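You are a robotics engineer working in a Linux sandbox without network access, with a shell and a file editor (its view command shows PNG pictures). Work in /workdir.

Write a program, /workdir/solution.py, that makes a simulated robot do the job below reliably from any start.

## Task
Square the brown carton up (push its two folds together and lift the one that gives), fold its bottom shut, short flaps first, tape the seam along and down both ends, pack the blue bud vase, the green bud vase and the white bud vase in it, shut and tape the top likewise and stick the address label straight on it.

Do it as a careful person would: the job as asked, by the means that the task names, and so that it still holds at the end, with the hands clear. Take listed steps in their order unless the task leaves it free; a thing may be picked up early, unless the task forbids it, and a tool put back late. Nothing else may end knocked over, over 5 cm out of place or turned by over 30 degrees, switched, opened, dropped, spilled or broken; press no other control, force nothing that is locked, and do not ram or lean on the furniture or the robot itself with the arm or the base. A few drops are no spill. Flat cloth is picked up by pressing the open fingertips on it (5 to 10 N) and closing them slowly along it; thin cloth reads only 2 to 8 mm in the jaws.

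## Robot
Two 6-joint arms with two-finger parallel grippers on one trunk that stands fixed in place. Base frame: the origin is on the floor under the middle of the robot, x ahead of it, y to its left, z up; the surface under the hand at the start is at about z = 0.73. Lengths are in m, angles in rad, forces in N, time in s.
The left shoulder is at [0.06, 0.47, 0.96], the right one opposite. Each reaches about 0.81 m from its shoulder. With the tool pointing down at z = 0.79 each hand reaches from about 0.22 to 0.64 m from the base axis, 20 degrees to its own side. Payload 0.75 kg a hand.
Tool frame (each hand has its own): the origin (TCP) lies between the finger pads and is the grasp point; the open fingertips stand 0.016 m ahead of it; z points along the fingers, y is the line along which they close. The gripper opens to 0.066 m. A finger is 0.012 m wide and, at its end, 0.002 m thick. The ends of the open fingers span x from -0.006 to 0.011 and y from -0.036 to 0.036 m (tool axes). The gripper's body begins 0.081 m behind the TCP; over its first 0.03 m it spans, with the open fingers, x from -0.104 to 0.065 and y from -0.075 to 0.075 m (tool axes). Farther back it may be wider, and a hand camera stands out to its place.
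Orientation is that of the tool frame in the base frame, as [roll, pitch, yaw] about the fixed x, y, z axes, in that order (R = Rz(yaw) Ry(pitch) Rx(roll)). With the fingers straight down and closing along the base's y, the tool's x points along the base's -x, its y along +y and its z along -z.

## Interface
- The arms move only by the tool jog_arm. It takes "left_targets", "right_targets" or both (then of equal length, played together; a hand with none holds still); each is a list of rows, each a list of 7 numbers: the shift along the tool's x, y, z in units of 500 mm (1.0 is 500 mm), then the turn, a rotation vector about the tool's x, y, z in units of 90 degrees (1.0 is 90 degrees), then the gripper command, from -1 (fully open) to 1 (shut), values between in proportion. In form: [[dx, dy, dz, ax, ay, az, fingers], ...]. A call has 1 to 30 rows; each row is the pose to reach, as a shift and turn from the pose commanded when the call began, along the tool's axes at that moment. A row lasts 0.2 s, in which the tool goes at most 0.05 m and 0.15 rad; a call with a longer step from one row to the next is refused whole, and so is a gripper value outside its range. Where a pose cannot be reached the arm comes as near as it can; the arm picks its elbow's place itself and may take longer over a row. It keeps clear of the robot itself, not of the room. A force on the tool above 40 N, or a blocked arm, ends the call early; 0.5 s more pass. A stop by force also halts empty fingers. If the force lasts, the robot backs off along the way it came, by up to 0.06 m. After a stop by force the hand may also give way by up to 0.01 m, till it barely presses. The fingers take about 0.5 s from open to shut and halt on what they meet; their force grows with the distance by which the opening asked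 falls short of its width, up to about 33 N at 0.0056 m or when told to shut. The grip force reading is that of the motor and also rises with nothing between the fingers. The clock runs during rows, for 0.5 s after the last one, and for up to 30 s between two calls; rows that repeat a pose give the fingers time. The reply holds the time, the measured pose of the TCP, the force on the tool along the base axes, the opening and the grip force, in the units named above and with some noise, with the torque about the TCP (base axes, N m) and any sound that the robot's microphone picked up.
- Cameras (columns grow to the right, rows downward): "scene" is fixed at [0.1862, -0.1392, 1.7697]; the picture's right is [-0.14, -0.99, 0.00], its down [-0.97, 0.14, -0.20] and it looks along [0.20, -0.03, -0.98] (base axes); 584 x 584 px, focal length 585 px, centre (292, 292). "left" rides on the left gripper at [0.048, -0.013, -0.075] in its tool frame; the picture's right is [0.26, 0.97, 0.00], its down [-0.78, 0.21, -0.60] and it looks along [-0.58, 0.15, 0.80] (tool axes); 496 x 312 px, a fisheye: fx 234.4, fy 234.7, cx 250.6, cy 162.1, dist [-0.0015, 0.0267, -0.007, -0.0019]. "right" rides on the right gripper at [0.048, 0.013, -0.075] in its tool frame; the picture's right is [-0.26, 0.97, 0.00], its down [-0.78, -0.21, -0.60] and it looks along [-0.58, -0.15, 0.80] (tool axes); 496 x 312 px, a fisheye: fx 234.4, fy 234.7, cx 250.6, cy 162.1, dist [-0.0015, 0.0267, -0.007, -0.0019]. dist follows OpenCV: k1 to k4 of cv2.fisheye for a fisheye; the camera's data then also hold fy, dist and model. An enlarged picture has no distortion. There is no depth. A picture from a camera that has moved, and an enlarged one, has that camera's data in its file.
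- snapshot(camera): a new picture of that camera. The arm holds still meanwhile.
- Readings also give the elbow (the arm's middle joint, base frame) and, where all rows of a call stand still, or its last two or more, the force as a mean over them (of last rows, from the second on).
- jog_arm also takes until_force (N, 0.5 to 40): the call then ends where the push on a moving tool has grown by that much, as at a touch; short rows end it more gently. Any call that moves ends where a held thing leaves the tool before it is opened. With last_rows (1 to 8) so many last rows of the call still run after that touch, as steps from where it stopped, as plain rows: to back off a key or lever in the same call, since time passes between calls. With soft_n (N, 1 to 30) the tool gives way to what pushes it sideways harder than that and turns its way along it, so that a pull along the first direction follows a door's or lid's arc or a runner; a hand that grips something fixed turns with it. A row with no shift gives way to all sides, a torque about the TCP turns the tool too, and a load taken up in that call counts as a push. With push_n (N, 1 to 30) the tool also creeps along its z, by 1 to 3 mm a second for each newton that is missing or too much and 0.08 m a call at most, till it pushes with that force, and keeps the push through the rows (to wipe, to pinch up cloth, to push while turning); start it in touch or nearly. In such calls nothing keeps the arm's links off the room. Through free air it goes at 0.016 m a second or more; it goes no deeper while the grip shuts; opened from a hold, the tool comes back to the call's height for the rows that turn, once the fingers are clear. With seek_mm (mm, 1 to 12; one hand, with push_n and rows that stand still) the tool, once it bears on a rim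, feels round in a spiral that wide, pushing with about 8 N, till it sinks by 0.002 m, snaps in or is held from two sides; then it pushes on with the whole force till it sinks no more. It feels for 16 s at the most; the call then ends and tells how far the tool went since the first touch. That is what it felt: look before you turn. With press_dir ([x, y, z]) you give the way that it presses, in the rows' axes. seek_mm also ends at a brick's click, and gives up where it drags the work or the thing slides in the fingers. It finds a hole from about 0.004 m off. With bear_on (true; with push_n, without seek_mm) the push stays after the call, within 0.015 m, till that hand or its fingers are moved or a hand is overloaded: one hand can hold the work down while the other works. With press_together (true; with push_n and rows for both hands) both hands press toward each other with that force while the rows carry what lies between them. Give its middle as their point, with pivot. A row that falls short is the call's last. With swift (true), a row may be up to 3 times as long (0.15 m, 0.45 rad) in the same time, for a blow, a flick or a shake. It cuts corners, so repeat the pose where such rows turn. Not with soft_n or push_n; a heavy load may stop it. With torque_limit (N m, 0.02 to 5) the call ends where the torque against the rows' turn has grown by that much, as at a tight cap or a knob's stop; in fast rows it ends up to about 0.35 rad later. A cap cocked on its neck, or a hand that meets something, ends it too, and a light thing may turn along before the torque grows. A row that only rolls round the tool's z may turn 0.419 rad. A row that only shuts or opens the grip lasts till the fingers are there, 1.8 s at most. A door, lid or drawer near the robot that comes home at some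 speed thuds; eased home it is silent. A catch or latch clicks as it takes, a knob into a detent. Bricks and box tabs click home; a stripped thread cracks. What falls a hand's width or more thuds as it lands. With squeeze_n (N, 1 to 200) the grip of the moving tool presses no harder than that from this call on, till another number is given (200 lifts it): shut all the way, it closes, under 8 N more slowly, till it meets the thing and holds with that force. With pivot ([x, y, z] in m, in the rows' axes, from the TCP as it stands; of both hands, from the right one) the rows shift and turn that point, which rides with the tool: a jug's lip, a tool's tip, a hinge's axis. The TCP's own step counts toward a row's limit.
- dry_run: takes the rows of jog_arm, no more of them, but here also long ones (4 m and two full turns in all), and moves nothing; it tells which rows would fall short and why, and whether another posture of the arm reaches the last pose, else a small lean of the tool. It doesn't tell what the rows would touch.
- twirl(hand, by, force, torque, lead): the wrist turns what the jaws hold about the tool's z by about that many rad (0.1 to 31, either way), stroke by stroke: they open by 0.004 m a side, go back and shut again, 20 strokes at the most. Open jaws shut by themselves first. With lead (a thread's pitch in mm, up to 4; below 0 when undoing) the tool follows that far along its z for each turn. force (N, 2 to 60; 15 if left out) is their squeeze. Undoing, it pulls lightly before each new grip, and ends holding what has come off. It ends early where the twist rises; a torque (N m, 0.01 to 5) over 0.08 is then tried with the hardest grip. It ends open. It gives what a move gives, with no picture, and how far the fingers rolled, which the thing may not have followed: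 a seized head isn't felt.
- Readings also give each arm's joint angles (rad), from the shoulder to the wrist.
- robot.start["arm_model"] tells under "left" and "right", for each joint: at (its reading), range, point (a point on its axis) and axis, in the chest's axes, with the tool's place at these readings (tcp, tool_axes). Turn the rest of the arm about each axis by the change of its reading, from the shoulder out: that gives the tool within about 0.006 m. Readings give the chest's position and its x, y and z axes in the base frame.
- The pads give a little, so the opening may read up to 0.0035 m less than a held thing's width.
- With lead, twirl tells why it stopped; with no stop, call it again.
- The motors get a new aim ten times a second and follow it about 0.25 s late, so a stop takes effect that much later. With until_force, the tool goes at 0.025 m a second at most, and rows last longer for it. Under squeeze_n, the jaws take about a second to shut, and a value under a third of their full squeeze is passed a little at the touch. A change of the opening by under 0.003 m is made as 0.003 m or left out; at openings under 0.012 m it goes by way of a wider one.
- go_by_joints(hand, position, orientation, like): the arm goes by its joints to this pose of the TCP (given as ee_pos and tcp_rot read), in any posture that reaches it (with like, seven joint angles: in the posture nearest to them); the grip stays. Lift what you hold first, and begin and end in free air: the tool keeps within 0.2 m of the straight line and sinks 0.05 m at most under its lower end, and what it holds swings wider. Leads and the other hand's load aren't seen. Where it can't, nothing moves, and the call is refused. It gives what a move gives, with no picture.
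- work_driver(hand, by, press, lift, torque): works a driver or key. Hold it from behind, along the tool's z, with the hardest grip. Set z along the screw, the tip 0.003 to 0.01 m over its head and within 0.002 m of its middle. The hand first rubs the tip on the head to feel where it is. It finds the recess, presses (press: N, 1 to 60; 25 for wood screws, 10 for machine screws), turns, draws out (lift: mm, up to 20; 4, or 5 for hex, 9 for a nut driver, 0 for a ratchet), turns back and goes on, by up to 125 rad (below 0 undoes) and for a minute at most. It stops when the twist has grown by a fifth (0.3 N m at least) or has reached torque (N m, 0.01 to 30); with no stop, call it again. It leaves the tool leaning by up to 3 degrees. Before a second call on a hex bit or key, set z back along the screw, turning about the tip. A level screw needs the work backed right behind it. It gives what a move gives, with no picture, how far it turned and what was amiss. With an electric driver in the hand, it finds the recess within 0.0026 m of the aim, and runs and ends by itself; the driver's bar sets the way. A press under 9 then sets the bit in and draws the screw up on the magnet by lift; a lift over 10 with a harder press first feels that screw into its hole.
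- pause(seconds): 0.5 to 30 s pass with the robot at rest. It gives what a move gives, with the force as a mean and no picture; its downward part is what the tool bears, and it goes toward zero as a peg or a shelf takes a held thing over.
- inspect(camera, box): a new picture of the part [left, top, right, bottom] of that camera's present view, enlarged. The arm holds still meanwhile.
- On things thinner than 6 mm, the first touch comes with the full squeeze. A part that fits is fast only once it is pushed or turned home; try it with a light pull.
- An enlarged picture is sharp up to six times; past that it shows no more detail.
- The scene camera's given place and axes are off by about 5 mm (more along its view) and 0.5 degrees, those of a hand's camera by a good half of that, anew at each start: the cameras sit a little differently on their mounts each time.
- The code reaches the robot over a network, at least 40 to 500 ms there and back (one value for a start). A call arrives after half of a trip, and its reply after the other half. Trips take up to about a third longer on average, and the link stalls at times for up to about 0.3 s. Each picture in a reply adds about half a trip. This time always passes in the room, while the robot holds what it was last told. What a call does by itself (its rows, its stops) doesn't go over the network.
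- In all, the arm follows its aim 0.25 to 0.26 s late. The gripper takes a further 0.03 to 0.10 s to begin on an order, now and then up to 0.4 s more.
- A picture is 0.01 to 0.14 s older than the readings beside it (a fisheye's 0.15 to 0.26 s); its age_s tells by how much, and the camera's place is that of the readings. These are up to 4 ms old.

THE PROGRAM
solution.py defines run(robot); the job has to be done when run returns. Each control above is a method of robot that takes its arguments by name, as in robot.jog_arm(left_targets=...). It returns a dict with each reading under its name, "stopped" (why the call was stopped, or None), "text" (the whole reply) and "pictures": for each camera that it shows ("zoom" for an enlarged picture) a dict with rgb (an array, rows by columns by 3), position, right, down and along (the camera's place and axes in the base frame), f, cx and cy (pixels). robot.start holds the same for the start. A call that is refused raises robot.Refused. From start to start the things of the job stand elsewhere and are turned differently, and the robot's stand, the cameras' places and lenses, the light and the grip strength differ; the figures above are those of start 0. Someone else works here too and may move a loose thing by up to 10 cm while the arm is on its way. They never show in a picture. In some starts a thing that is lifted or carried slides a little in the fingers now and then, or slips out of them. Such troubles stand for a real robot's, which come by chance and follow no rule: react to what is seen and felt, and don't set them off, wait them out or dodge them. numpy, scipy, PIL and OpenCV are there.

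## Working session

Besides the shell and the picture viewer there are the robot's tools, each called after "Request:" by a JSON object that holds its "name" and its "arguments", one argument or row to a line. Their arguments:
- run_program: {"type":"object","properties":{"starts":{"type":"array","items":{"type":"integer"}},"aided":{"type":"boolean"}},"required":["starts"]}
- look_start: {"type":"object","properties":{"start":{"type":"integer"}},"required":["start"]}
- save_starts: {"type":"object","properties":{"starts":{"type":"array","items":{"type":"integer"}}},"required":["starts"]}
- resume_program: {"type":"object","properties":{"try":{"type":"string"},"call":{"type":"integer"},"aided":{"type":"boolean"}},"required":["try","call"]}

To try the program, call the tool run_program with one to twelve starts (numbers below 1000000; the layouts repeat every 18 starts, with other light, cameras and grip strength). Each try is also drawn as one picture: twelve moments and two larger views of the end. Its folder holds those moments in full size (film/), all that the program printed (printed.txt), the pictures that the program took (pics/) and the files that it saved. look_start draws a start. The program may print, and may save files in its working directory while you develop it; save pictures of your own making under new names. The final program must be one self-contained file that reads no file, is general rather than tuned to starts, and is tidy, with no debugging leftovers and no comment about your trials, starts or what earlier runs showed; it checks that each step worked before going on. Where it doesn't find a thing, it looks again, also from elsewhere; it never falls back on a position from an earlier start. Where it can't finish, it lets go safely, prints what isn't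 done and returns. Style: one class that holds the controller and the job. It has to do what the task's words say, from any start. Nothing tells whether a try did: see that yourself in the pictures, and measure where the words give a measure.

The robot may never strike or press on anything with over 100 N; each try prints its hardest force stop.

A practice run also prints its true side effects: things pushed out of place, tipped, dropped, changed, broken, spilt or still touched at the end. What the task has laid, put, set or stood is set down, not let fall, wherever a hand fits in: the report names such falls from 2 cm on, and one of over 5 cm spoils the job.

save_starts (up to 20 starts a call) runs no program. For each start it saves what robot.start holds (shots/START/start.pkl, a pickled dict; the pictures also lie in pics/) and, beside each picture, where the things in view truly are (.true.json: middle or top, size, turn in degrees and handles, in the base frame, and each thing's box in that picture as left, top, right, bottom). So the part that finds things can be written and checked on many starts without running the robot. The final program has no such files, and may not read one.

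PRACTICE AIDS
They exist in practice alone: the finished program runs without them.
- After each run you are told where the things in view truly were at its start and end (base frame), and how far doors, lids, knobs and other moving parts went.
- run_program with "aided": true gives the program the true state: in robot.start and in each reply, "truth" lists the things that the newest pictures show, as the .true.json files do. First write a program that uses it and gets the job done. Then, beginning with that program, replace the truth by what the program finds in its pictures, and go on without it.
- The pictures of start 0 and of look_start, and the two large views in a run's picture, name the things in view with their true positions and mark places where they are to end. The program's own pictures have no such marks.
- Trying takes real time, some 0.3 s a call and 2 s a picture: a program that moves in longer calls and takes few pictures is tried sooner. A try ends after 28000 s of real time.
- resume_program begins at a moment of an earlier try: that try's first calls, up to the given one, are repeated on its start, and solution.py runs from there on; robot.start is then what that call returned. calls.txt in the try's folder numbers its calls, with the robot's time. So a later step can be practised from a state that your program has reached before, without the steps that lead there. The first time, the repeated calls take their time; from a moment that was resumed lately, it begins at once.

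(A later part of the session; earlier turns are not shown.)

```bash
cd /workdir/src; cat 1_base.py 2_models.py
```

```text
"""Squares a flat carton, shuts and tapes its bottom, packs three vases, shuts and tapes its top and labels it.

The carton's frame has its origin in the middle of the carton, x along the seam toward the near end,
y toward the front wall (the right arm's side) and z along the tube.
"""
import itertools
import re
from collections import namedtuple
from contextlib import suppress
from functools import partial

import cv2
import numpy as np
from scipy.optimize import least_squares
from scipy.spatial.transform import Rotation

DEG = np.pi / 180
X, Y, Z = np.eye(3)
SIDES = ('left', 'right')
TABLE = 0.73

# Arms
SIGN = {'left': -1.0, 'right': 1.0}
SHOULDER = {'left': np.array([0.06, 0.47, 0.96]), 'right': np.array([0.06, -0.47, 0.96])}
UPPER_ARM, ELBOW_BEND, FOREARM, HAND = 0.30594, 0.1962, 0.3, 0.1997
JOINT_LOW = np.array([-3.054, -1.815, 0.035, -3.054, -1.8326, -3.054])
JOINT_HIGH = np.array([3.054, 1.2217, 3.1067, 3.054, 2.199, 3.054])
JOINT_FRICTION = np.array([0.003, 0.009, 0.009, 0.0033, 0.0048, 0.004])
LOAD_FRICTION = np.array([0, 0.487, 0, 0, 0, 0])
JOINT_STIFFNESS = np.array([140.0, 265, 227, 50, 50, 15])
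TIP, WIDE = 0.016, 0.066

# Carton: half of its inner length and width, half heights at the long and short hinges, flap and card
HALF_L, HALF_W, LONG_H, SHORT_H, FLAP, CARD = 0.1, 0.065, 0.048, 0.0445, 0.066, 0.0035
FLAT_SKEW = 2 * DEG


# ---------------------------------------------------------------- geometry

def spin(axis, angle):
    """Rotation about a base axis; an array of angles gives an array of rotations."""
    i, j = (axis + 1) % 3, (axis + 2) % 3
    R = np.zeros(np.shape(angle) + (3, 3))
    R[..., axis, axis] = 1
    R[..., i, i] = R[..., j, j] = np.cos(angle)
    R[..., j, i] = np.sin(angle)
    R[..., i, j] = -R[..., j, i]
    return R


def pose(position, R=np.eye(3)):
    T = np.zeros(np.shape(R)[:-2] + (4, 4))
    T[..., :3, :3], T[..., :3, 3], T[..., 3, 3] = R, position, 1
    return T


def level(x, y, z, yaw):
    return pose([x, y, z], spin(2, yaw))


def inverse(T):
    return pose(-T[:3, :3].T @ T[:3, 3], T[:3, :3].T)


def apply(T, points):
    """Points given in the frame T (or in each of an array of frames), in the frame that T is given in."""
    points = np.asarray(points, float)
    if T.ndim == 2:
        return points @ T[:3, :3].T + T[:3, 3]
    return points @ T[:, :3, :3].transpose(0, 2, 1) + T[:, None, :3, 3]


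def shifted(T, offset):
    return pose(T[:3, 3] + offset, T[:3, :3])


def split(waypoint):
    """Pose and push of a waypoint, which is a pose alone or a pose with a force to push with."""
    return waypoint if isinstance(waypoint, tuple) else (waypoint, np.zeros(3))


def carry(T, waypoints):
    """Waypoints given in the frame T, in the frame that T is given in."""
    return [(T @ place, T[:3, :3] @ push) for place, push in map(split, waypoints)]


def raised(waypoint, height):
    return shifted(split(waypoint)[0], height * Z)


def twist(vector):
    """The pose for a shift and a rotation vector."""
    return pose(vector[:3], Rotation.from_rotvec(vector[3:]).as_matrix())


def rotation_vector(R):
    return Rotation.from_matrix(R).as_rotvec()


def norm(v):
    return np.linalg.norm(v, axis=-1)


def unit(v):
    return np.asarray(v, float) / (norm(v)[..., None] + 1e-12)


def wrap(angle):
    return (angle + np.pi) % (2 * np.pi) - np.pi


def bearing(v):
    return np.arctan2(v[1], v[0])


def toward(heading):
    return np.array([np.cos(heading), np.sin(heading), 0.0])


def apart(A, B):
    """Distance and angle between two poses."""
    return norm(A[:3, 3] - B[:3, 3]), np.arccos(np.clip((np.sum(A[:3, :3] * B[:3, :3]) - 1) / 2, -1, 1))


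def between(A, B, count):
    """So many poses on the straight way from A to B, B being the last."""
    parts = np.arange(1, count + 1)[:, None] / count
    turns = Rotation.from_rotvec(parts * rotation_vector(A[:3, :3].T @ B[:3, :3])).as_matrix()
    return list(pose(A[:3, 3] + parts * (B[:3, 3] - A[:3, 3]), A[:3, :3] @ turns))


def filled(waypoints):
    """The poses of waypoints, with more on the straight ways between them."""
    poses = [split(waypoint)[0] for waypoint in waypoints]
    return poses[:1] + [T for A, B in zip(poses, poses[1:]) for T in between(A, B, 1 + int(np.divide(apart(A, B), (0.04, 0.15)).max()))]


def tool(heading, pitch, roll=0.0):
    """Orientation of a tool that points toward a heading, pitch degrees below level; at roll 0 its camera is under it."""
    return spin(2, heading) @ spin(1, (90 + pitch) * DEG) @ spin(2, roll * DEG)


def tip_at(point, R, x=0.003, y=0.0):
    """Tool pose that brings the spot (x, y) of the fingers' end to a point."""
    return pose(np.asarray(point) - R @ [x, y, TIP], R)


def tip_of(T, x=0.003, y=0.0):
    return apply(T, [x, y, TIP])


# ---------------------------------------------------------------- kinematics

def chain(side, q):
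    """Tool pose, elbow, wrist and joint axes of a posture, or of an array of postures."""
    s, q = SIGN[side], np.asarray(q).T
    waist = spin(2, s * q[0])
    elbow = SHOULDER[side] + (waist @ spin(1, q[1] + ELBOW_BEND))[..., 2] * UPPER_ARM
    fore = waist @ spin(1, q[1] + q[2])
    wrist = elbow + fore[..., 2] * FOREARM
    rolled = fore @ spin(2, s * q[3])
    R = rolled @ spin(1, q[4]) @ spin(2, s * q[5])
    axes = [s * waist[..., 2], waist[..., 1], waist[..., 1], s * fore[..., 2], rolled[..., 1], s * R[..., 2]]
    return pose(wrist + R[..., 2] * HAND, R), elbow, wrist, np.array(axes)


def forward(side, q):
    return chain(side, q)[0]


def postures(side, T):
    """The joint angles that give a tool pose: with the wrist bent either way, or none."""
    wrist = T[:3, 3] - HAND * T[:3, 2] - SHOULDER[side]
    cosine = (wrist @ wrist - UPPER_ARM ** 2 - FOREARM ** 2) / (2 * UPPER_ARM * FOREARM)
    if abs(cosine) > 0.975:
        return []
    s, waist, bend = SIGN[side], bearing(wrist), np.arccos(cosine)
    shoulder = (np.arctan2(norm(wrist[:2]), wrist[2]) - ELBOW_BEND
                - np.arctan2(FOREARM * np.sin(bend), UPPER_ARM + FOREARM * cosine))
    M = (spin(2, waist) @ spin(1, shoulder + bend + ELBOW_BEND)).T @ T[:3, :3]
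    a, b, c = np.arctan2(M[1, 2], M[0, 2]), np.arccos(np.clip(M[2, 2], -1, 1)), np.arctan2(M[2, 1], -M[2, 0])
    arm = [s * waist, shoulder, bend + ELBOW_BEND]
    return [np.array(arm + [s * a, b, s * c]), np.array(arm + [s * wrap(a + np.pi), -b, s * wrap(c + np.pi)])]


def give(side, q, force, load):
    """How far the soft joints yield to the arm's weight, to a push with that force and to a load (mass, centre)."""
    T, elbow, wrist, axes = chain(side, q)
    pivots = np.array([SHOULDER[side], SHOULDER[side], elbow, wrist, wrist, wrist])
    upper, fore, hand = elbow - SHOULDER[side], wrist - elbow, T[:3, 3] - wrist
    arms = np.array([0 * Z, 0.059 * upper + 0.046 * fore + 0.012 * hand, 0.019 * fore + 0.008 * hand,
                     0.055 * hand, 0.04 * hand, 0 * Z])
    moments = np.cross(T[:3, 3] - pivots, force) + np.cross(apply(T, load[1]) - pivots, 9.81 * load[0] * Z)
    return np.sum(axes * (np.cross(arms, Z) + moments / JOINT_STIFFNESS[:, None]), axis=1)


def grid(*ranges):
    return np.array(list(itertools.product(*ranges)), float)


def hand_points(side, opening):
    """Points on the outside of a hand, in its tool frame."""
    half = 500 * opening
    fingers = [grid((back, 0, front), (-y - half, -half, half, y + half), [z])
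               for back, front, y, z in ((-1, 7, 2, 16), (-10, 12, 10, 0), (-19, 19, 24, -24), (-28, 28, 32, -50))]
    rail = [grid((-20, 0, 20), (-76, -52, 52, 76), (-70, -98)), grid((-40, 30), (-26, 0, 26), (-70, -98))]
    camera = grid((42, 65), (4 * SIGN[side], 24 * SIGN[side]), (-68, -92))
    housing = grid((-112, -92, -72, -50), (-28, 0, 28), (-94, -134))
    wrist = grid((-32, 0, 32), (-32, 0, 32), (-134, -165, -200, -230))
    return np.vstack(fingers + rail + [camera, housing, wrist]) / 1000


HAND_BALLS = np.array([[0, 0, -0.025], [0, -0.045, -0.085], [0, 0.045, -0.085], [-0.08, 0, -0.114],
                       [0.053, 0, -0.08], [0, 0, -0.14], [0, 0, -0.2]])
BALL_RADII = np.array([0.045, 0.045, 0.045, 0.047, 0.03, 0.05, 0.05] + [0.05] * 5 + [0.06] * 4)


def arm_balls(side, q):
    """Centres of the balls that cover an arm, for an array of postures."""
    T, elbow, wrist, _ = chain(side, q)
    fore = [wrist + (elbow - wrist) * part for part in (0.2, 0.4, 0.6, 0.8, 1.0)]
    upper = [elbow + (SHOULDER[side] - elbow) * part for part in (0.25, 0.5, 0.75, 1.0)]
    return np.concatenate([apply(T, HAND_BALLS), np.stack(fore + upper, axis=1)], axis=1)


def block_distance(block, points):
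    """Distance of points from a block (pose, half sizes, or radius and half height); negative inside it."""
    local = (points - block[0][:3, 3]) @ block[0][:3, :3]
    if len(block[1]) == 2:
        local = np.stack([norm(local[..., :2]), local[..., 2]], axis=-1)
    over = np.abs(local) - block[1]
    return norm(np.maximum(over, 0)) + np.minimum(over.max(axis=-1), 0)


def follow(side, q, poses):
    """Postures for a row of poses, each the nearest to the one before; None if a pose is out of reach."""
    found = []
    for T in poses:
        options = postures(side, T)
        if not options:
            return None
        for option in options:
            option[3::2] = q[3::2] + wrap(option[3::2] - q[3::2])
        q = options[np.abs(np.array(options) - q).sum(axis=1).argmin()]
        found.append(q)
    return np.array(found)


def ease(qs):
    """How far (rad) postures stay from the joints' ends, from a straight arm and from a straight wrist."""
    qs = np.atleast_2d(qs)
    flipped = np.ptp(np.sign(qs[:, 4])) > 0
    return min((qs - JOINT_LOW).min(), (JOINT_HIGH - qs).min(), qs[:, 2].min() - 0.55,
               -0.1 if flipped else np.abs(qs[:, 4]).min() - 0.08)


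def easiest(side, waypoints):
    """The postures that take an arm through waypoints with the most ease; None if there are none."""
    poses = [split(waypoint)[0] for waypoint in waypoints]
    ways = [follow(side, q, poses) for q in postures(side, poses[0])]
    ways = [qs for qs in ways if qs is not None]
    return max(ways, key=lambda qs: min(ease(qs), 0.3) + 0.01 * np.sign(qs[0, 4])) if ways else None


def room(side, qs, blocks, points):
    """Distance of an arm, whose hand has these points, from each block (rows) in each posture (columns)."""
    hand, balls = apply(forward(side, qs), points), arm_balls(side, qs)[:, 6:-3]
    return np.array([np.minimum(block_distance(block, hand).min(axis=1),
                                (block_distance(block, balls) - BALL_RADII[6:-3]).min(axis=1)) for block in blocks])


def arm_gap(left, right):
    """Distance between the arms for each pair of postures."""
    spans = norm(arm_balls('left', left)[:, :, None] - arm_balls('right', right)[:, None])
    return (spans - BALL_RADII - BALL_RADII[:, None]).min(axis=(1, 2))


# ---------------------------------------------------------------- shapes of the things, each a list of convex solids

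CUBE = grid((0, 1), (0, 1), (0, 1))
RING = np.array([toward(angle) for angle in np.arange(20) * np.pi / 10])
VASE_HEIGHT, VASE_RADIUS, BOARD_TOP, LABEL_Z = 0.07, 0.0265, TABLE + 0.012, TABLE + 0.075
LABEL_HALF = np.array([0.051, 0.03, 0.0001])
BOARD_HALF, FEEDER_HALF = np.array([0.095, 0.085, 0.006]), np.array([0.06, 0.06, 0.0375])
GUN_Z = TABLE + 0.029
GUN_HUB, GUN_HANDLE = np.array([-0.106, 0.06, 0.0]), np.array([-0.227, 0.033, 0.0])


def brick(centre, half):
    return np.asarray(centre) + (2 * CUBE - 1) * half


def drum(centre, *rings):
    """A round solid through the rings (radius, height)."""
    return np.vstack([centre + RING * radius + Z * height for radius, height in rings])


def placed(T, solids):
    return [apply(T, solid) for solid in solids]


def carton(skew, upper, lower):
    """Walls and flaps in the carton's frame; the flaps' angles, inward, go near, front, far, back."""
    u, v = X * HALF_L, toward(skew) * HALF_W
    corners, solids = [u - v, u + v, v - u, -u - v, u - v], []
    for k in range(4):
        start, edge, height = corners[k], corners[k + 1] - corners[k], LONG_H if k % 2 else SHORT_H
        along = edge / np.hypot(edge[0], edge[1])
        out = np.array([along[1], -along[0], 0])
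        solids.append(start - Z * height + CUBE @ [edge, 2 * height * Z, out * CARD])
        for up, angle in ((Z, upper[k]), (-Z, lower[k])):
            reach, face = up * np.cos(angle) - out * np.sin(angle), out * np.cos(angle) + up * np.sin(angle)
            hinge = start + along * 0.004 + (out - face) * CARD / 2 + up * height
            solids.append(hinge + CUBE @ [edge - along * 0.008, reach * FLAP, face * CARD])
    return solids


def lying(x, y, yaw, skew):
    """Frame of a carton that lies on a long wall; its upper flaps are those toward the robot."""
    return pose([x, y, TABLE + CARD + HALF_W * np.sin(skew)], spin(2, yaw) @ spin(0, np.pi / 2))


FLAT_CARTON = carton(FLAT_SKEW, np.zeros(4), np.zeros(4))


def flat_shape(p):
    return placed(lying(*p, FLAT_SKEW), FLAT_CARTON)


def tube_shape(p, shut):
    return placed(lying(*p), carton(p[3], np.zeros(4), np.full(4, np.pi / 2 * shut)))


def standing(p, upright):
    """Frame of a carton (x, y, yaw) that stands on its shut bottom, or else on the edges of its open top flaps."""
    return level(p[0], p[1], TABLE + LONG_H + (CARD / 2 if upright else FLAP), p[2])


def box_shape(p, upright):
    """A standing carton: x, y, yaw, skew and the angles of its four upper flaps."""
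    return placed(standing(p, upright), carton(p[3], p[4:8], np.full(4, np.pi / 2 * upright)))


def board_shape(p):
    return placed(level(p[0], p[1], TABLE + BOARD_HALF[2], p[2]), [brick(0 * Z, BOARD_HALF)])


def feeder_shape(p):
    return placed(level(p[0], p[1], (TABLE + LABEL_Z) / 2, p[2]), [brick(0 * Z, FEEDER_HALF)])


def label_shape(p):
    return placed(level(p[0], p[1], LABEL_Z, p[2]), [brick(0 * Z, LABEL_HALF)])


def held_label_shape(p):
    """The free part of a label that the hand holds: place and yaw of its far end, its lean and that end's height."""
    return placed(level(p[0], p[1], p[4], p[2]) @ pose(0 * Z, spin(1, p[3])), [brick(-0.034 * X, LABEL_HALF * [2 / 3, 1, 1])])


# The red parts of the tape gun. Its frame lies in the roller, x toward the nose, z out of the hub.
GUN_RED = [drum(GUN_HUB, (0.037, 0.0235), (0.037, 0.0245)),
           np.vstack([GUN_HANDLE + octant * ([0.0575, 0.0035, 0.009] + 0.007 * unit(CUBE[1:7])) for octant in 2 * CUBE - 1])]


def gun_shape(p):
    return placed(level(p[0], p[1], GUN_Z, p[2]), GUN_RED)


GLAZE = [drum(0 * Z, (0.0215, 0.025), (0.0232, 0.032), (0.0208, 0.042), (0.0143, 0.051), (0.008, 0.056)),
         drum(0 * Z, (0.0088, 0.056), (0.0088, 0.064)), drum(0 * Z, (0.0112, 0.0685), (0.0112, 0.07))]


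def vase_shape(foot, colour):
    """The glazed part of a vase; below it is a brown sleeve. The darker the glaze, the more of its edge is lost in gloss."""
    swell = {'blue': 1.0, 'green': 1.035, 'white': 1.095}[colour]
    return [solid * [swell, swell, 1] + foot for solid in GLAZE]


def vase_blocks(foot):
    return [(pose(foot + 0.022 * Z), (VASE_RADIUS, 0.022)), (pose(foot + 0.055 * Z), (0.014, 0.015))]


def board_blocks(p):
    return [(level(p[0], p[1], TABLE + BOARD_HALF[2], p[2]), BOARD_HALF)]


def feeder_blocks(p):
    frame = level(p[0], p[1], LABEL_Z, p[2])
    return [(frame @ pose([0.032, 0, -FEEDER_HALF[2]]), FEEDER_HALF), (frame, LABEL_HALF)]


def gun_blocks(p):
    frame = level(p[0], p[1], GUN_Z, p[2])
    return [(frame @ pose(GUN_HUB), (0.056, 0.03)), (frame @ pose([-0.22, 0.03, 0]), (0.075, 0.018, 0.03)),
            (frame @ pose([-0.03, 0.01, 0]), (0.045, 0.028, 0.03))]


def carton_blocks(solids, frame):
    """A block round the carton's solids, along the axes of a frame."""
    corners = apply(inverse(frame), np.vstack(solids))
    return [(frame @ pose((corners.min(axis=0) + corners.max(axis=0)) / 2), np.ptp(corners, axis=0) / 2)]
```

```bash
cd /workdir/src; cat 5_moves.py 6_control.py
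```

```text
# ---------------------------------------------------------------- the room, and hand poses for the steps

TABLE_BLOCK = (pose([0.6, 0, TABLE - 0.1]), np.array([0.45, 1.5, 0.1]))
FIXTURES = [(pose([-0.03, 0, 0.7]), np.array([0.202, 0.62, 0.1])),
            (pose([0.06, 0.47, 0.87]), np.array([0.06, 0.06, 0.1])),
            (pose([0.06, -0.47, 0.87]), np.array([0.06, 0.06, 0.1])),
            (pose([0.736, 0, 0.837], spin(1, 29 * DEG)), np.array([0.05, 1.5, 0.15]))]
PARK = {side: postures(side, pose(SHOULDER[side] + 0.25 * toward(SIGN[side] * 1.1) + 0.04 * Z,
                                  tool(SIGN[side] * 1.1, 90)))[0] for side in SIDES}


def viewpoints(side, target, distance, pitches):
    """Easy postures in which a hand's camera has a point in the free upper part of its picture, from farther if need be."""
    found = []
    for stretch, drop in ((1, 0), (1.15, 7), (1.3, 15), (1.45, 22)):
        sight = MOUNT[side] + stretch * distance * unit([-0.36, -0.09 * SIGN[side], 0.93])
        for turn, pitch, roll in itertools.product(range(-60, 61, 20), pitches, range(-135, 181, 45)):
            R = tool(bearing(target - SHOULDER[side]) + turn * DEG, pitch - drop, roll)
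            found += [q for q in postures(side, pose(target - R @ sight, R))[:1] if ease(q) > 0.15 and abs(q[3]) < 1.7]
        if len(found) > 30:
            break
    return np.array(found).reshape(-1, 6)


def spare(points, blocks):
    return min(block_distance(block, points).min() for block in blocks)


def leeway(side, poses, opening, blocks):
    """How much an arm has to spare along poses, among the blocks and in its joints (a radian counts as 0.1 m)."""
    qs = easiest(side, poses)
    if qs is None:
        return -1.0
    return min(0.1 * ease(qs), room(side, qs, blocks, hand_points(side, opening)).min())


def best_of(candidates, margins):
    """The candidate whose least margin is the greatest, and that margin."""
    best = (None, -np.inf)
    for candidate in candidates:
        least = np.inf
        for margin in margins(candidate):
            least = min(least, margin)
            if least <= best[1]:
                break
        else:
            best = (candidate, least)
    return best


# Squaring. The floor frame lies on the table under the lower long wall; x runs from the left fold to the right one.

def floor_frame(place):
    skew = place[3] if len(place) > 3 else FLAT_SKEW
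    return level(*(place[:2] - HALF_W * np.cos(skew) * toward(place[2])[:2]), TABLE, place[2])


def backstop(roll, u, height, pitch=56):
    """The shut left hand behind the left fold."""
    return tip_at([u, 0, height], tool(0, pitch, roll), 0.002)


def backstop_leeway(G, roll, blocks):
    spots = (-0.115, 0.03), (-0.115, 0), (-0.1, 0), (-0.106, 0.011, 46), (-0.125, 0.1)
    return leeway('left', [G @ backstop(roll, *spot) for spot in spots], 0, blocks)


def lifter(u, height, pitch=72):
    """The open right hand with its lower fingertip at the right fold."""
    return tip_at([u, 0, height], tool(np.pi, pitch, 90), 0.002, -WIDE / 2)


def raising(degrees, pitch=72):
    """The right hand on the arc that the right fold takes as the carton opens."""
    radius = 2 * HALF_W - np.interp(degrees, [2, 20], [0, 0.001])
    height = np.interp(degrees, [2, 20], [0.005, CARD]) + radius * np.sin(degrees * DEG)
    return lifter(0.0985 + radius * np.cos(degrees * DEG), height, pitch)


def bending(degrees, gap=0.0):
    """Past square the fold would bite the finger in it, so the other finger goes on, on the upper wall."""
    spot = [0.033 + 2 * HALF_W * np.cos(degrees * DEG), 0, 2 * CARD + 2 * HALF_W * np.sin(degrees * DEG) + gap]
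    return tip_at(spot, tool(np.pi, 96, 90), 0.002, WIDE / 2)


def raising_push(degrees):
    """The push on that fold: against the creases, and along the wall so that the carton neither tips nor slides off."""
    c, s = np.cos(degrees * DEG), np.sin(degrees * DEG)
    across = np.interp(degrees, [2, 25, 70, 128, 135], [0, 3, 5, 6, 8])
    along = np.interp(degrees, [2, 6, 25, 45, 75, 88, 100, 120], [9, 16, 15, 11, 7, 22, 22, 9])
    return across * np.array([-s, 0, c]) - along * np.array([c, 0, s])


def holding(roll, degrees):
    """The left hand's pose and push while the carton opens; it leans back to keep clear of the rising wall."""
    part = np.interp(degrees, [50, 90], [0, 1])
    return (backstop(roll, -0.1015 - 0.003 * part, 0.002 + 0.009 * part, 56 - 10 * part), np.array([4, 0, -1]))


def dragging(place, height):
    """The open right hand upright on the flat carton."""
    return level(*place[:2], TABLE, place[2]) @ tip_at([0.025, 0, height], tool(np.pi / 2, 90))


def dragging_way(place, site):
    """That hand's poses and pushes. The carton turns with it only while it slides, so it also runs in small circles."""
    parts = np.linspace(0, 1, 13 + int(abs(site[2] - place[2]) / (1.3 * DEG)))[:, None]
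    phase = np.arange(len(parts))[:, None] * np.pi / 4
    radius = min(0.007, 0.05 * abs(site[2] - place[2])) * np.minimum(1, np.minimum(phase, phase[::-1]) / np.pi)
    places = place + np.minimum(1.15 * parts, 1) * (site - place) + radius * (np.cos(phase) * X + np.sin(phase) * Y)
    pulls = 2.5 * unit(np.diff(places, axis=0) * [1, 1, 0])
    return [(dragging(spot, 0.0095), pull - 6 * Z) for spot, pull in zip(places[1:], pulls)]


def pinching(hinge, heading, pitch, roll=-90):
    """The right hand on a long flap that points toward it."""
    R = tool(heading, pitch, roll)
    return pose(hinge - R[:, 2] * (0.022 + TIP), R)


def standing_way(tube, frame, roll):
    """That hand's poses on the way to the lying carton's upper flap (four), till the carton stands in a frame, and away."""
    hinge = apply(lying(*tube), [HALF_W * np.cos(tube[3]), HALF_W * np.sin(tube[3]) + CARD / 2, LONG_H])
    end = apply(frame, [0, -HALF_W - CARD / 2, LONG_H - 0.0005])
    heading, turned, top = tube[2] + np.pi / 2, bearing(-frame[:3, 1]), max(end[2], 0.86) + 0.073
    back = 0.05 * toward(heading)
    spots = [(hinge + offset, heading, 30) for offset in (0.06 * Z - back, -0.008 * Z - back, -0.008 * Z, 0 * Z)]
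    spots += [([*hinge[:2], top], heading, 70), ([*end[:2], top], turned, 97), (end, turned, 95), (end + 0.09 * Z, turned, 85)]
    return [pinching(*spot, roll) for spot in spots]


OPENING_POSES = [lifter(0.255, 0), *map(raising, (20, 45, 70, 90)), *map(bending, (90, 112, 135))]
FLAT_POINTS = grid(np.linspace(-0.165, 0.165, 12), np.linspace(-0.114, 0.114, 9), [0.006])
LEANING_POINTS = grid(np.linspace(0, 0.13, 8), np.linspace(-0.114, 0.114, 11), [0]) @ spin(1, 136 * DEG) + [-0.103, 0, 0]


def squaring_margins(place, site, blocks):
    """Yields the margins (m) that dragging the flat carton from its place to a site and squaring it there would have."""
    G = floor_frame(site)
    yield 0.03 - 0.01 * norm(site[:2] - place[:2]) - 0.002 * abs(site[2] - place[2])
    flat = apply(level(*site[:2], TABLE, site[2]), FLAT_POINTS)
    yield min(flat[:, 0].min() - 0.2, apply(G, [[-0.115, 0, 0], [0.25, 0, 0]])[:, 0].min() - 0.28)
    yield spare(np.vstack([flat, apply(G, LEANING_POINTS)]), blocks)
    yield max(backstop_leeway(G, roll, blocks) for roll in (-90, 90))
    yield leeway('right', [G @ T for T in OPENING_POSES], WIDE, blocks)
    hinge, heading = apply(G, [0, -LONG_H, 0.135]), site[2] + np.pi / 2
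    yield leeway('right', [pinching(hinge - toward(heading) * back, heading, 30) for back in (0.05, 0)], WIDE, blocks)
    way = [spare(apply(level(*p[:2], TABLE, p[2]), FLAT_POINTS), blocks) for p in np.linspace(place, site, 6)]
    yield min(way) if min(way) < way[0] - 0.002 else np.inf


def best_site(ranges, favourite, margins):
    """The site (x, y, yaw) with the best margins, on a grid and then on a finer one round its best."""
    sites = grid(*ranges)
    site, _ = best_of(sites[np.argsort(norm((sites - favourite) * [1, 1, 0.1]))], margins)
    return best_of(site + grid(*[np.array([0, -1, 1, -2, 2]) * (values[1] - values[0]) / 3 for values in ranges]), margins)


def plan_squaring(place, blocks):
    ranges = np.arange(0.34, 0.48, 0.018), np.arange(-0.36, -0.15, 0.018), np.arange(-105, -49, 9) * DEG
    return best_site(ranges, [0.39, -0.28, -1.35], lambda site: squaring_margins(place, site, blocks))




# Flaps, tape and turning over; all in the frame of the standing carton. A waypoint is a pose and a push.

NEAR, FRONT, FAR, BACK = range(4)
STRADDLE, TUCK, TWO_TIPS, CLAMP = 0.034, 0.052, 0.05, 7
WORK_SITE = np.array([0.4, -0.19, 147 * DEG])


def on_flap(flap, degrees, radius, gap):
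    """A spot over a flap's outer face, and the push there that bends the flap so far."""
    out, c, s = toward(flap * np.pi / 2), np.cos(degrees * DEG), np.sin(degrees * DEG)
    half, height, width = (HALF_W, LONG_H, 1) if flap % 2 else (HALF_L, SHORT_H, 0.45)
    face, moment = out * c + Z * s, width * np.interp(degrees, [-30, 0, 25, 90, 135], [-0.22, 0, 0.21, 0.35, 0.45])
    spot = out * (half + CARD / 2) + Z * height + (Z * c - out * s) * radius + face * (CARD / 2 + gap)
    return spot, -face * moment / radius


def spreading(side, degrees):
    """A half open hand astride a long flap, its inner finger on the flap."""
    flap, R = (BACK, tool(np.pi, 45)) if side == 'left' else (FRONT, tool(0, 70))
    spot, push = on_flap(flap, degrees, 0.047, -CARD)
    return tip_at(spot + 0.03 * X, R, y=-STRADDLE / 2), push * (degrees < 0)


def folding_short(side, degrees, gap=0.0):
    flap, R = (NEAR, tool(np.pi, 40)) if side == 'left' else (FAR, tool(0, np.interp(degrees, [0, 90], [62, 85]), 90))
    spot, push = on_flap(flap, degrees, 0.045, gap + 0.0025)
    return tip_at(spot, R), push


def tucking(flap, x, depth, force=0, opening=TUCK):
    """The right hand upright astride an end wall, its inner fingertip on the short flap so far from the middle."""
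    return tip_at(toward(flap * np.pi / 2) * (x + opening / 2) + [0, -0.002, SHORT_H - depth], tool(0, 90, 90)), -Z * force


def folding_long(side, degrees, gap=0.0):
    flap, R = (BACK, tool(135 * DEG, 40)) if side == 'left' else (FRONT, tool(-90 * DEG, 33))
    spot, push = on_flap(flap, degrees, 0.05, gap + 0.003)
    return tip_at(spot + 0.02 * X, R), push


def holding_down(opening, roll, force, y=-0.017, gap=0.0):
    """The left hand with one fingertip on the shut back flap; opened and rolled level, the other is on the front flap."""
    return tip_at([0.02, y, LONG_H + CARD / 2 + gap], tool(135 * DEG, 40, roll), 0.007, opening / 2), -Z * force


def clamping(side, y, z, gap=0.0, force=0):
    """A shut hand on an end wall."""
    R = tool(-192 * DEG, 48) if side == 'left' else tool(-28 * DEG, 48)
    return tip_at([-SIGN[side] * (HALF_L + CARD + gap), y, z], R, -0.001), SIGN[side] * force * X


GUN_GRASP, GUN_OPENING = pose([-0.185, 0.0335, -0.009], tool(0, 51, 180)), 0.053
GUN_POINTS = np.vstack([drum(GUN_HUB, (0.055, -0.028), (0.055, 0.028))[::2], grid((0.012, -0.03), (-0.012, 0.03), (-0.028, 0.028)),
                        grid((-0.2, -0.25, -0.3), (0.022, 0.045), (-0.015, 0.015))])


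ROLLER_OUT, ROLLER_UP = HALF_L + CARD + 0.012, CARD / 2 + 0.012


def gun_at(x, height, degrees, y=0.0):
    """The upright gun, its roller so high above the long hinges and its handle so far above the way ahead."""
    nose = -np.cos(degrees * DEG) * X - np.sin(degrees * DEG) * Z
    return pose([x, y, LONG_H + height], np.column_stack([nose, np.cross(Y, nose), Y]))


TAPE_WAY = [gun_at(-0.135, 0.05, 100, 0.06), gun_at(-0.125, -0.035, 108), gun_at(-0.1, 0.014, 85), gun_at(-0.04, 0.014, 85),
            gun_at(0.02, 0.014, 83), gun_at(0.06, 0.014, 70), gun_at(0.1, 0.014, 55), gun_at(0.116, -0.044, 30)]
CARTON_ROOM = np.vstack([grid(np.linspace(-0.105, 0.105, 7), (-half, half), [height - LONG_H])
                         for half, height in ((0.07, 0.004), (0.08, 0.04), (0.1, 0.075))])
WORK_POSES = {'left': [[spreading('left', 18), spreading('left', -28)],
                       [folding_short('left', 0, 0.03), folding_short('left', 95)],
                       [folding_long('left', -10, 0.02), folding_long('left', 90), holding_down(TWO_TIPS, 0, 0)],
                       [clamping('left', 0, 0.08, 0.03), clamping('left', 0, 0.02, 0.025), clamping('left', 0, 0.02)]],
              'right': [[folding_short('right', 0, 0.03), tucking(FAR, 0.07, -0.05), tucking(NEAR, 0.07, 0.035)],
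                        [folding_long('right', -10, 0.02), folding_long('right', 90)],
                        [clamping('right', 0, 0.08, 0.03), clamping('right', 0, 0.02, 0.025), clamping('right', 0, 0.02)]]}


def work_margins(site, blocks, edge):
    """Yields the margins (m) that the work on the standing carton would have at a site, with the table's edge at x = edge."""
    frames = [standing(site, upright) for upright in (True, False)]
    yield 0.03 - 0.03 * norm(site[:2] - WORK_SITE[:2]) - 0.005 * abs(site[2] - WORK_SITE[2])
    yield apply(frames[0], [HALF_L, HALF_W, 0])[0] - edge + 0.03
    yield spare(apply(frames[0], CARTON_ROOM), blocks)
    for side in SIDES:
        for k, way in enumerate(WORK_POSES[side], 1):
            for frame in frames[:1] if k == len(WORK_POSES[side]) else frames:
                yield leeway(side, carry(frame, way), STRADDLE, blocks)


def plan_work(blocks, edge):
    ranges = np.arange(0.37, 0.45, 0.015), np.arange(-0.26, -0.15, 0.015), np.arange(130, 165, 6) * DEG
    return best_site(ranges, WORK_SITE, lambda site: work_margins(site, blocks, edge))


# Vases. A vase's frame lies in its foot, x toward the heading of the hand that holds it.

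NECK_OPENING = 0.046
VASE_POINTS = drum(0 * Z, (VASE_RADIUS, 0), (VASE_RADIUS, 0.03))[::2]
# Where the vases go: close round the middle, so that the short flaps can be bent down past them. With each: the hand's
# heading and pitches, for its camera to stay inside the flaps, and the side from which the vase is slid into place.
SLOTS = [((-0.021, 0.034), 90, (80, 72, 64), (0.004, -0.007)), ((-0.021, -0.034), -90, (80, 72, 64), (0.004, 0.004)),
         ((0.024, 0.002), -90, (89,), (0.014, 0))]


def on_neck(pitch, back=0.0):
    R = tool(0, pitch)
    return pose(0.0635 * Z - R @ [0.002, 0, 0.008 + back], R)


def vase_frame(foot, heading):
    return level(*foot, heading)


def best_hold(side, foot, pitches, blocks):
    """The heading and pitch with which a hand best takes or leaves a vase, and the margin that it has."""
    def margins(hold):
        yield 0.03 - 0.004 * abs(wrap(hold[0] - ahead)) - 0.0004 * (pitches[0] - hold[1])
        way = [on_neck(hold[1], 0.06), on_neck(hold[1]), raised(on_neck(hold[1]), 0.035)]
        yield leeway(side, carry(vase_frame(foot, hold[0]), way), NECK_OPENING, blocks)

    ahead = bearing(foot - SHOULDER[side])
    return best_of([(ahead + turn * DEG, pitch) for pitch in pitches for turn in (0, 20, -20, 45, -45, 80, -80)], margins)


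def packing_way(slot, skew):
    """The vase's frames in the carton's frame, from above the flaps down into its slot."""
    (x, y), heading, _, (dx, dy) = slot
    floor, turn = CARD - LONG_H, spin(2, (heading + skew) * DEG)
< truncated lines 295-322 >
...and on the label's end, while the rest leans on the other end. Askew, the hand turns in its pads' plane."""
    tip = spin(1, lean * DEG) @ (-0.068 * X) + spin(1, pitch * DEG) @ (-0.022 * X) + [LABEL_HALF[0] - back, 0, up]
    return tip_at(tip, tool(0, pitch, -90) @ spin(1, skew * DEG))


def peeling_way(skew):
    return [on_label(skew, 28, *spot) for spot in ((0, 0.042, -0.007), (0, 0.002, -0.007), (0,), (20,), (35,), (35, 0.01, 0.03))]


def sticking_way(skew, pitch):
    return [on_label(skew, pitch, *spot) for spot in ((pitch + 7, 0, 0.03), (pitch + 7,), (25,), (12,), (0,), (0, 0.03, 0.014))]


def pressing(x, y, gap=0.0, force=0):
    """The shut right hand on the label."""
    return tip_at([x, y, gap], tool(150 * DEG, 66), -0.001), -Z * force
# ---------------------------------------------------------------- controller and job

class Trouble(Exception):
    """A step did not go as planned."""


# What an arm was last told: the joint readings aimed at, the way each joint last ran, the push and the pose sent for it.
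Order = namedtuple('Order', 'aim sense push sent')
COLOURS = ('blue', 'green', 'white')
BOARD_SLIDE = 0.042
NO_PUSH = np.zeros(3)
# What a hand holds: its name, mass, centre of weight and outer points, and the hand's pose in that thing's frame.
Load = namedtuple('Load', 'name mass centre points grasp')
NO_LOAD = Load(None, 0.0, np.zeros(3), np.zeros((0, 3)), np.eye(4))


class Packer:
    def __init__(self, robot):
        self.robot = robot
        self.q, self.opening, self.heard = {}, {}, []
        self.read(robot.start)
        self.errors = np.zeros(len(ERROR_SPREAD))
        self.order = {side: Order(q, np.zeros(6), NO_PUSH, forward(side, q)) for side, q in self.q.items()}
        self.leads = {side: np.zeros((2, 6)) for side in SIDES}
        self.grip = {side: WIDE for side in SIDES}
        self.load = {side: NO_LOAD for side in SIDES}
        self.whites = {camera: [] for camera in ERRORS}
        self.scene = None
        self.blocks = {'unknown': [(pose([0.42, -0.2, TABLE]), np.array([0.2, 0.6, 0.1]))]}
        self.sightings, self.places, self.vases = [], [], {}
        self.flat = self.tube = self.box = self.board = self.label = self.gun = self.edge = self.site = None
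        self.upright = False

    # ------------------------------------------------------------ moving

    def read(self, reply):
        for side in SIDES:
            self.q[side] = np.delete(np.array(reply[side + '_joint angles'], float), 2)
            self.opening[side] = reply[side + '_opening']
        self.heard += re.findall(r'heard:.*', reply['text'])
        return reply

    def offsets(self, side):
        return self.errors[ERRORS[side]][:6]

    def at(self, side):
        return forward(side, self.q[side] + self.offsets(side))

    def goal(self, side):
        return forward(side, self.order[side].aim + self.offsets(side))

    def next_order(self, side, last, aim, push):
        """The order that brings the soft joints to an aim, against their friction, the weights and a push."""
        sense = np.clip(last.sense + (aim - last.aim) / 0.002, -1, 1)
        sag, bend = (give(side, aim, force, self.load[side][1:3]) for force in (NO_PUSH, push))
        friction = sense * (JOINT_FRICTION + LOAD_FRICTION * np.abs(sag))
        lead = (self.leads[side][0] * (1 - sense) + self.leads[side][1] * (1 + sense)) / 2
        return Order(aim, sense, push, forward(side, aim + bend + friction + lead))

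    def learn(self, side, run):
        """Corrects the leads of the joints that have just run through free air."""
        miss = np.clip(self.order[side].aim - self.q[side], -0.008, 0.008)
        self.leads[side] += 0.6 * miss * np.array([run < -0.005, run > 0.005])

    def send_by_joints(self, side, order):
        reply = self.read(self.robot.go_by_joints(
            hand=side, position=order.sent[:3, 3].tolist(), like=np.insert(order.aim, 2, 0).tolist(),
            orientation=Rotation.from_matrix(order.sent[:3, :3]).as_euler('xyz').tolist()))
        self.order[side] = order
        return reply

    def play(self, orders, grips=(), **options):
        """Plays equally long lists of orders as rows. After a stop both arms take up their orders again, once."""
        done, stops, count = 0, 0, len(next(iter(orders.values())))
        before = dict(self.grip)
        self.grip.update(grips)
        openings = {side: np.linspace(before[side], self.grip[side], count + 1)[1:] for side in orders}
        while done < count:
            rows = {}
            for side in orders:
                steps = [inverse(self.order[side].sent) @ order.sent for order in orders[side][done:done + 30]]
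                rows[side + '_targets'] = [[*(D[:3, 3] / 0.5).tolist(), *(rotation_vector(D[:3, :3]) / (90 * DEG)).tolist(),
                                            1 - 2 * float(opening) / WIDE] for D, opening in zip(steps, openings[side][done:])]
            reply = self.read(self.robot.jog_arm(**rows, **options))
            row = re.search(r'in row (\d+)', reply['text'])
            played = max(int(row.group(1)) - 3 if row else 0, 0) if reply['stopped'] else 30
            done = min(done + played, count)
            if played:
                self.order.update({side: orders[side][done - 1] for side in orders})
            if reply['stopped']:
                stops += 1
                for side in SIDES:
                    self.send_by_joints(side, self.order[side])
                if stops > 1:
                    raise Trouble('an arm was stopped: ' + str(reply['stopped']))

    def glide(self, step=0.03, grips=(), free=False, **paths):
        """Moves the hands in step along straight lines through poses, each alone or paired with a force to push with."""
        paths = {side: path if isinstance(path, list) else [path] for side, path in paths.items()}
        poses, pushes = {side: [self.goal(side)] for side in paths}, {side: [self.order[side].push] for side in paths}
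        for k in range(max(map(len, paths.values()))):
            ends = {side: split(path[min(k, len(path) - 1)]) for side, path in paths.items()}
            count = 1 + int(max(max(*np.divide(apart(poses[side][-1], T), (step, 0.1)), norm(push - pushes[side][-1]) / 5)
                                for side, (T, push) in ends.items()))
            for side, (T, push) in ends.items():
                poses[side] += between(poses[side][-1], T, count)
                pushes[side] += list(np.linspace(pushes[side][-1], push, count + 1)[1:])
        orders = {}
        for side in paths:
            qs = follow(side, self.order[side].aim + self.offsets(side), poses[side][1:])
            if qs is None or np.any(qs - self.offsets(side) < JOINT_LOW) or np.any(qs - self.offsets(side) > JOINT_HIGH):
                raise Trouble(f'the {side} arm cannot reach a pose')
            orders[side] = [self.order[side]]
            for q, push in zip(qs, pushes[side][1:]):
                orders[side].append(self.next_order(side, orders[side][-1], q - self.offsets(side), push))
        self.play(self.in_short_rows(orders), grips)
        for side in paths if free else ():
            self.learn(side, orders[side][-1].aim - orders[side][max(-4, -len(orders[side]))].aim)

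    @staticmethod
    def in_short_rows(orders):
        """The orders after the first, with more between them wherever a row would be too long."""
        rows = {side: [] for side in orders}
        for k in range(1, len(next(iter(orders.values())))):
            count = 1 + int(max(np.divide(apart(way[k - 1].sent, way[k].sent), (0.048, 0.145)).max() for way in orders.values()))
            for side, way in orders.items():
                rows[side] += [way[k]._replace(sent=T) for T in between(way[k - 1].sent, way[k].sent, count)]
        return rows

    def settle(self, step=0.03, grips=(), **paths):
        """Glides through free air and learns from where the joints come to rest."""
        self.glide(step, grips, True, **paths)

    def fingers(self, side, opening, squeeze=200):
        self.grip[side] = opening
        self.play({side: [self.order[side]] * 2}, squeeze_n=squeeze)

    def hold(self, side, name, mass, centre, points, grasp):
        """Notes that a hand holds a thing, whose centre of weight and outer points are given in its own frame."""
        self.load[side] = Load(name, mass, apply(inverse(grasp), centre), apply(inverse(grasp), points), grasp)
        self.blocks.pop(name, None)

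    def let_go(self, side, opening):
        self.load[side] = NO_LOAD
        self.glide(**{side: self.goal(side)})
        self.fingers(side, opening)

    def wait(self, seconds):
        self.read(self.robot.pause(seconds=seconds))

    def obstacles(self, without=()):
        return [block for name, blocks in self.blocks.items() if name not in without for block in blocks] + FIXTURES

    def clearances(self, side, qs):
        """Distance of an arm from each obstacle and from the other arm (rows), for postures (columns)."""
        points = np.vstack([hand_points(side, self.grip[side]), self.load[side].points])
        both = [qs if each == side else self.order[each].aim[None] + self.offsets(each) for each in SIDES]
        return np.vstack([room(side, qs, self.obstacles() + [TABLE_BLOCK], points), arm_gap(*both) + 0.01])

    def route(self, side, start, end):
        """Postures to pass on the way to the end, so that the arm comes no nearer to anything than it must."""
        needed = np.minimum(self.clearances(side, np.array([start, end])).min(axis=1), 0.025)

        def slack(stations):
            qs = np.vstack([np.linspace(a, b, 3 + int(np.abs(b - a).max() / 0.06)) for a, b in zip([start] + stations, stations)])
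            return (self.clearances(side, qs).min(axis=1) - needed).min()

        def lifted(q, angle):
            return [np.maximum(q - angle * np.eye(6)[1], JOINT_LOW + 0.1)] if angle else []

        lifts = sorted(itertools.product((0, 0.15, 0.35, 0.6), repeat=2), key=sum)
        best = (-np.inf, None)
        for middle, (first, last) in itertools.product(([], [PARK[side]]), lifts):
            stations = lifted(start, first) + middle + lifted(end, last) + [end]
            best = max(best, (slack(stations), stations), key=lambda pair: pair[0])
            if best[0] > -0.002:
                break
        if best[0] < -0.015:
            raise Trouble(f'the {side} arm finds no free way')
        return best[1]

    def swing(self, side, q, halvings=4):
        """Goes straight by the joints to a posture, in shorter stretches where it is far or the robot refuses."""
        last, reply = self.order[side], None
        if np.abs(q - last.aim).max() < 2.6:
            with suppress(self.robot.Refused):
                reply = self.send_by_joints(side, self.next_order(side, last, q - self.offsets(side), NO_PUSH))
        if reply is None:
            if not halvings:
                raise Trouble(f'the {side} arm cannot change its posture')
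            for stop in ((last.aim + self.offsets(side) + q) / 2, q):
                self.swing(side, stop, halvings - 1)
            return
        if reply['stopped']:
            for each in SIDES:
                self.send_by_joints(each, last if each == side else self.order[each])
            raise Trouble(f'the {side} arm was stopped on its way')
        self.learn(side, self.order[side].aim - last.aim)

    def ferry(self, side, q):
        """Glides gently to a posture along the way that the joints take."""
        start = self.order[side].aim + self.offsets(side)
        self.settle(0.04, **{side: list(forward(side, np.linspace(start, q, 2 + int(np.abs(q - start).max() / 0.09))[1:]))})
        if np.abs(self.q[side] + self.offsets(side) - q).max() > 0.3:
            self.swing(side, q)

    def travel(self, side, q, opening=None):
        if opening is not None and opening != self.grip[side]:
            self.fingers(side, opening)
        for station in self.route(side, self.order[side].aim + self.offsets(side), q):
            (self.ferry if self.load[side].name else self.swing)(side, station)

    def reach(self, side, poses, opening=None):
        """Travels to the first of some poses, in the posture that suits all of them."""
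        qs = easiest(side, filled(poses))
        if qs is None or ease(qs) < -0.12:
            raise Trouble(f'the {side} arm cannot reach the work')
        self.travel(side, qs[0], opening)

    def park(self, *sides):
        for side in sides or SIDES:
            self.travel(side, PARK[side] + self.offsets(side))

    # ------------------------------------------------------------ looking

    def developed(self, picture, camera):
        """A picture as a view, with its camera as it was given."""
        view = dict(picture, camera=camera, q=self.q.get(camera))
        view.update({name: np.array(picture[name], float) for name in ('position', 'right', 'down', 'along')})
        whites = self.whites[camera]
        white = table_colour(view) if len(whites) < (1 if camera == 'scene' else 5) else None
        whites += [] if white is None else [white]
        view['maps'] = tint_maps(view['rgb'], np.median(whites, axis=0) if whites else np.ones(3))
        return view

    def snapshot(self, camera):
        if camera != 'scene':
            self.wait(0.5)
        return self.developed(self.robot.snapshot(camera=camera)['pictures'][camera], camera)

    def zoom(self, centre, half):
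        """The scene camera's enlarged view of so much round a point."""
        size = np.array(self.scene['rgb'].shape[1::-1])
        span = min(half * self.scene['f'] / norm(centre - self.scene['position']), size.min() / 2)
        middle = np.clip(project(self.scene, np.asarray(centre)), span, size - span)
        box = [int(v) for v in (*(middle - span), *(middle + span))]
        return self.developed(self.robot.inspect(camera='scene', box=box)['pictures']['zoom'], 'scene')

    def true(self, *views):
        return [corrected(view, self.errors) for view in views]

    def tour(self, side, target, distance, count, pitches=(40, 55, 70, 85), facing=Z):
        """Yields a hand's views of a point, from the nearest good posture on through postures far from each other."""
        qs = viewpoints(side, np.asarray(target), distance, pitches)
        if len(qs):
            sights = unit(apply(forward(side, qs), MOUNT[side][None])[:, 0] - target)
            qs = qs[(self.clearances(side, qs).min(axis=0) > 0.035) & (sights @ facing > 0.4)]
        weights = np.array([2, 2, 2, 1, 1.5, 0.6])
        gaps = norm((qs - self.q[side]) * weights) if len(qs) else []
        for k in range(min(count, len(qs))):
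            q = qs[np.argmax(gaps) if k else np.argmin(gaps)]
            gaps = np.minimum(gaps if k else np.inf, norm((qs - q) * weights))
            self.travel(side, q, None if self.load[side].name else WIDE)
            yield self.snapshot(side)
```

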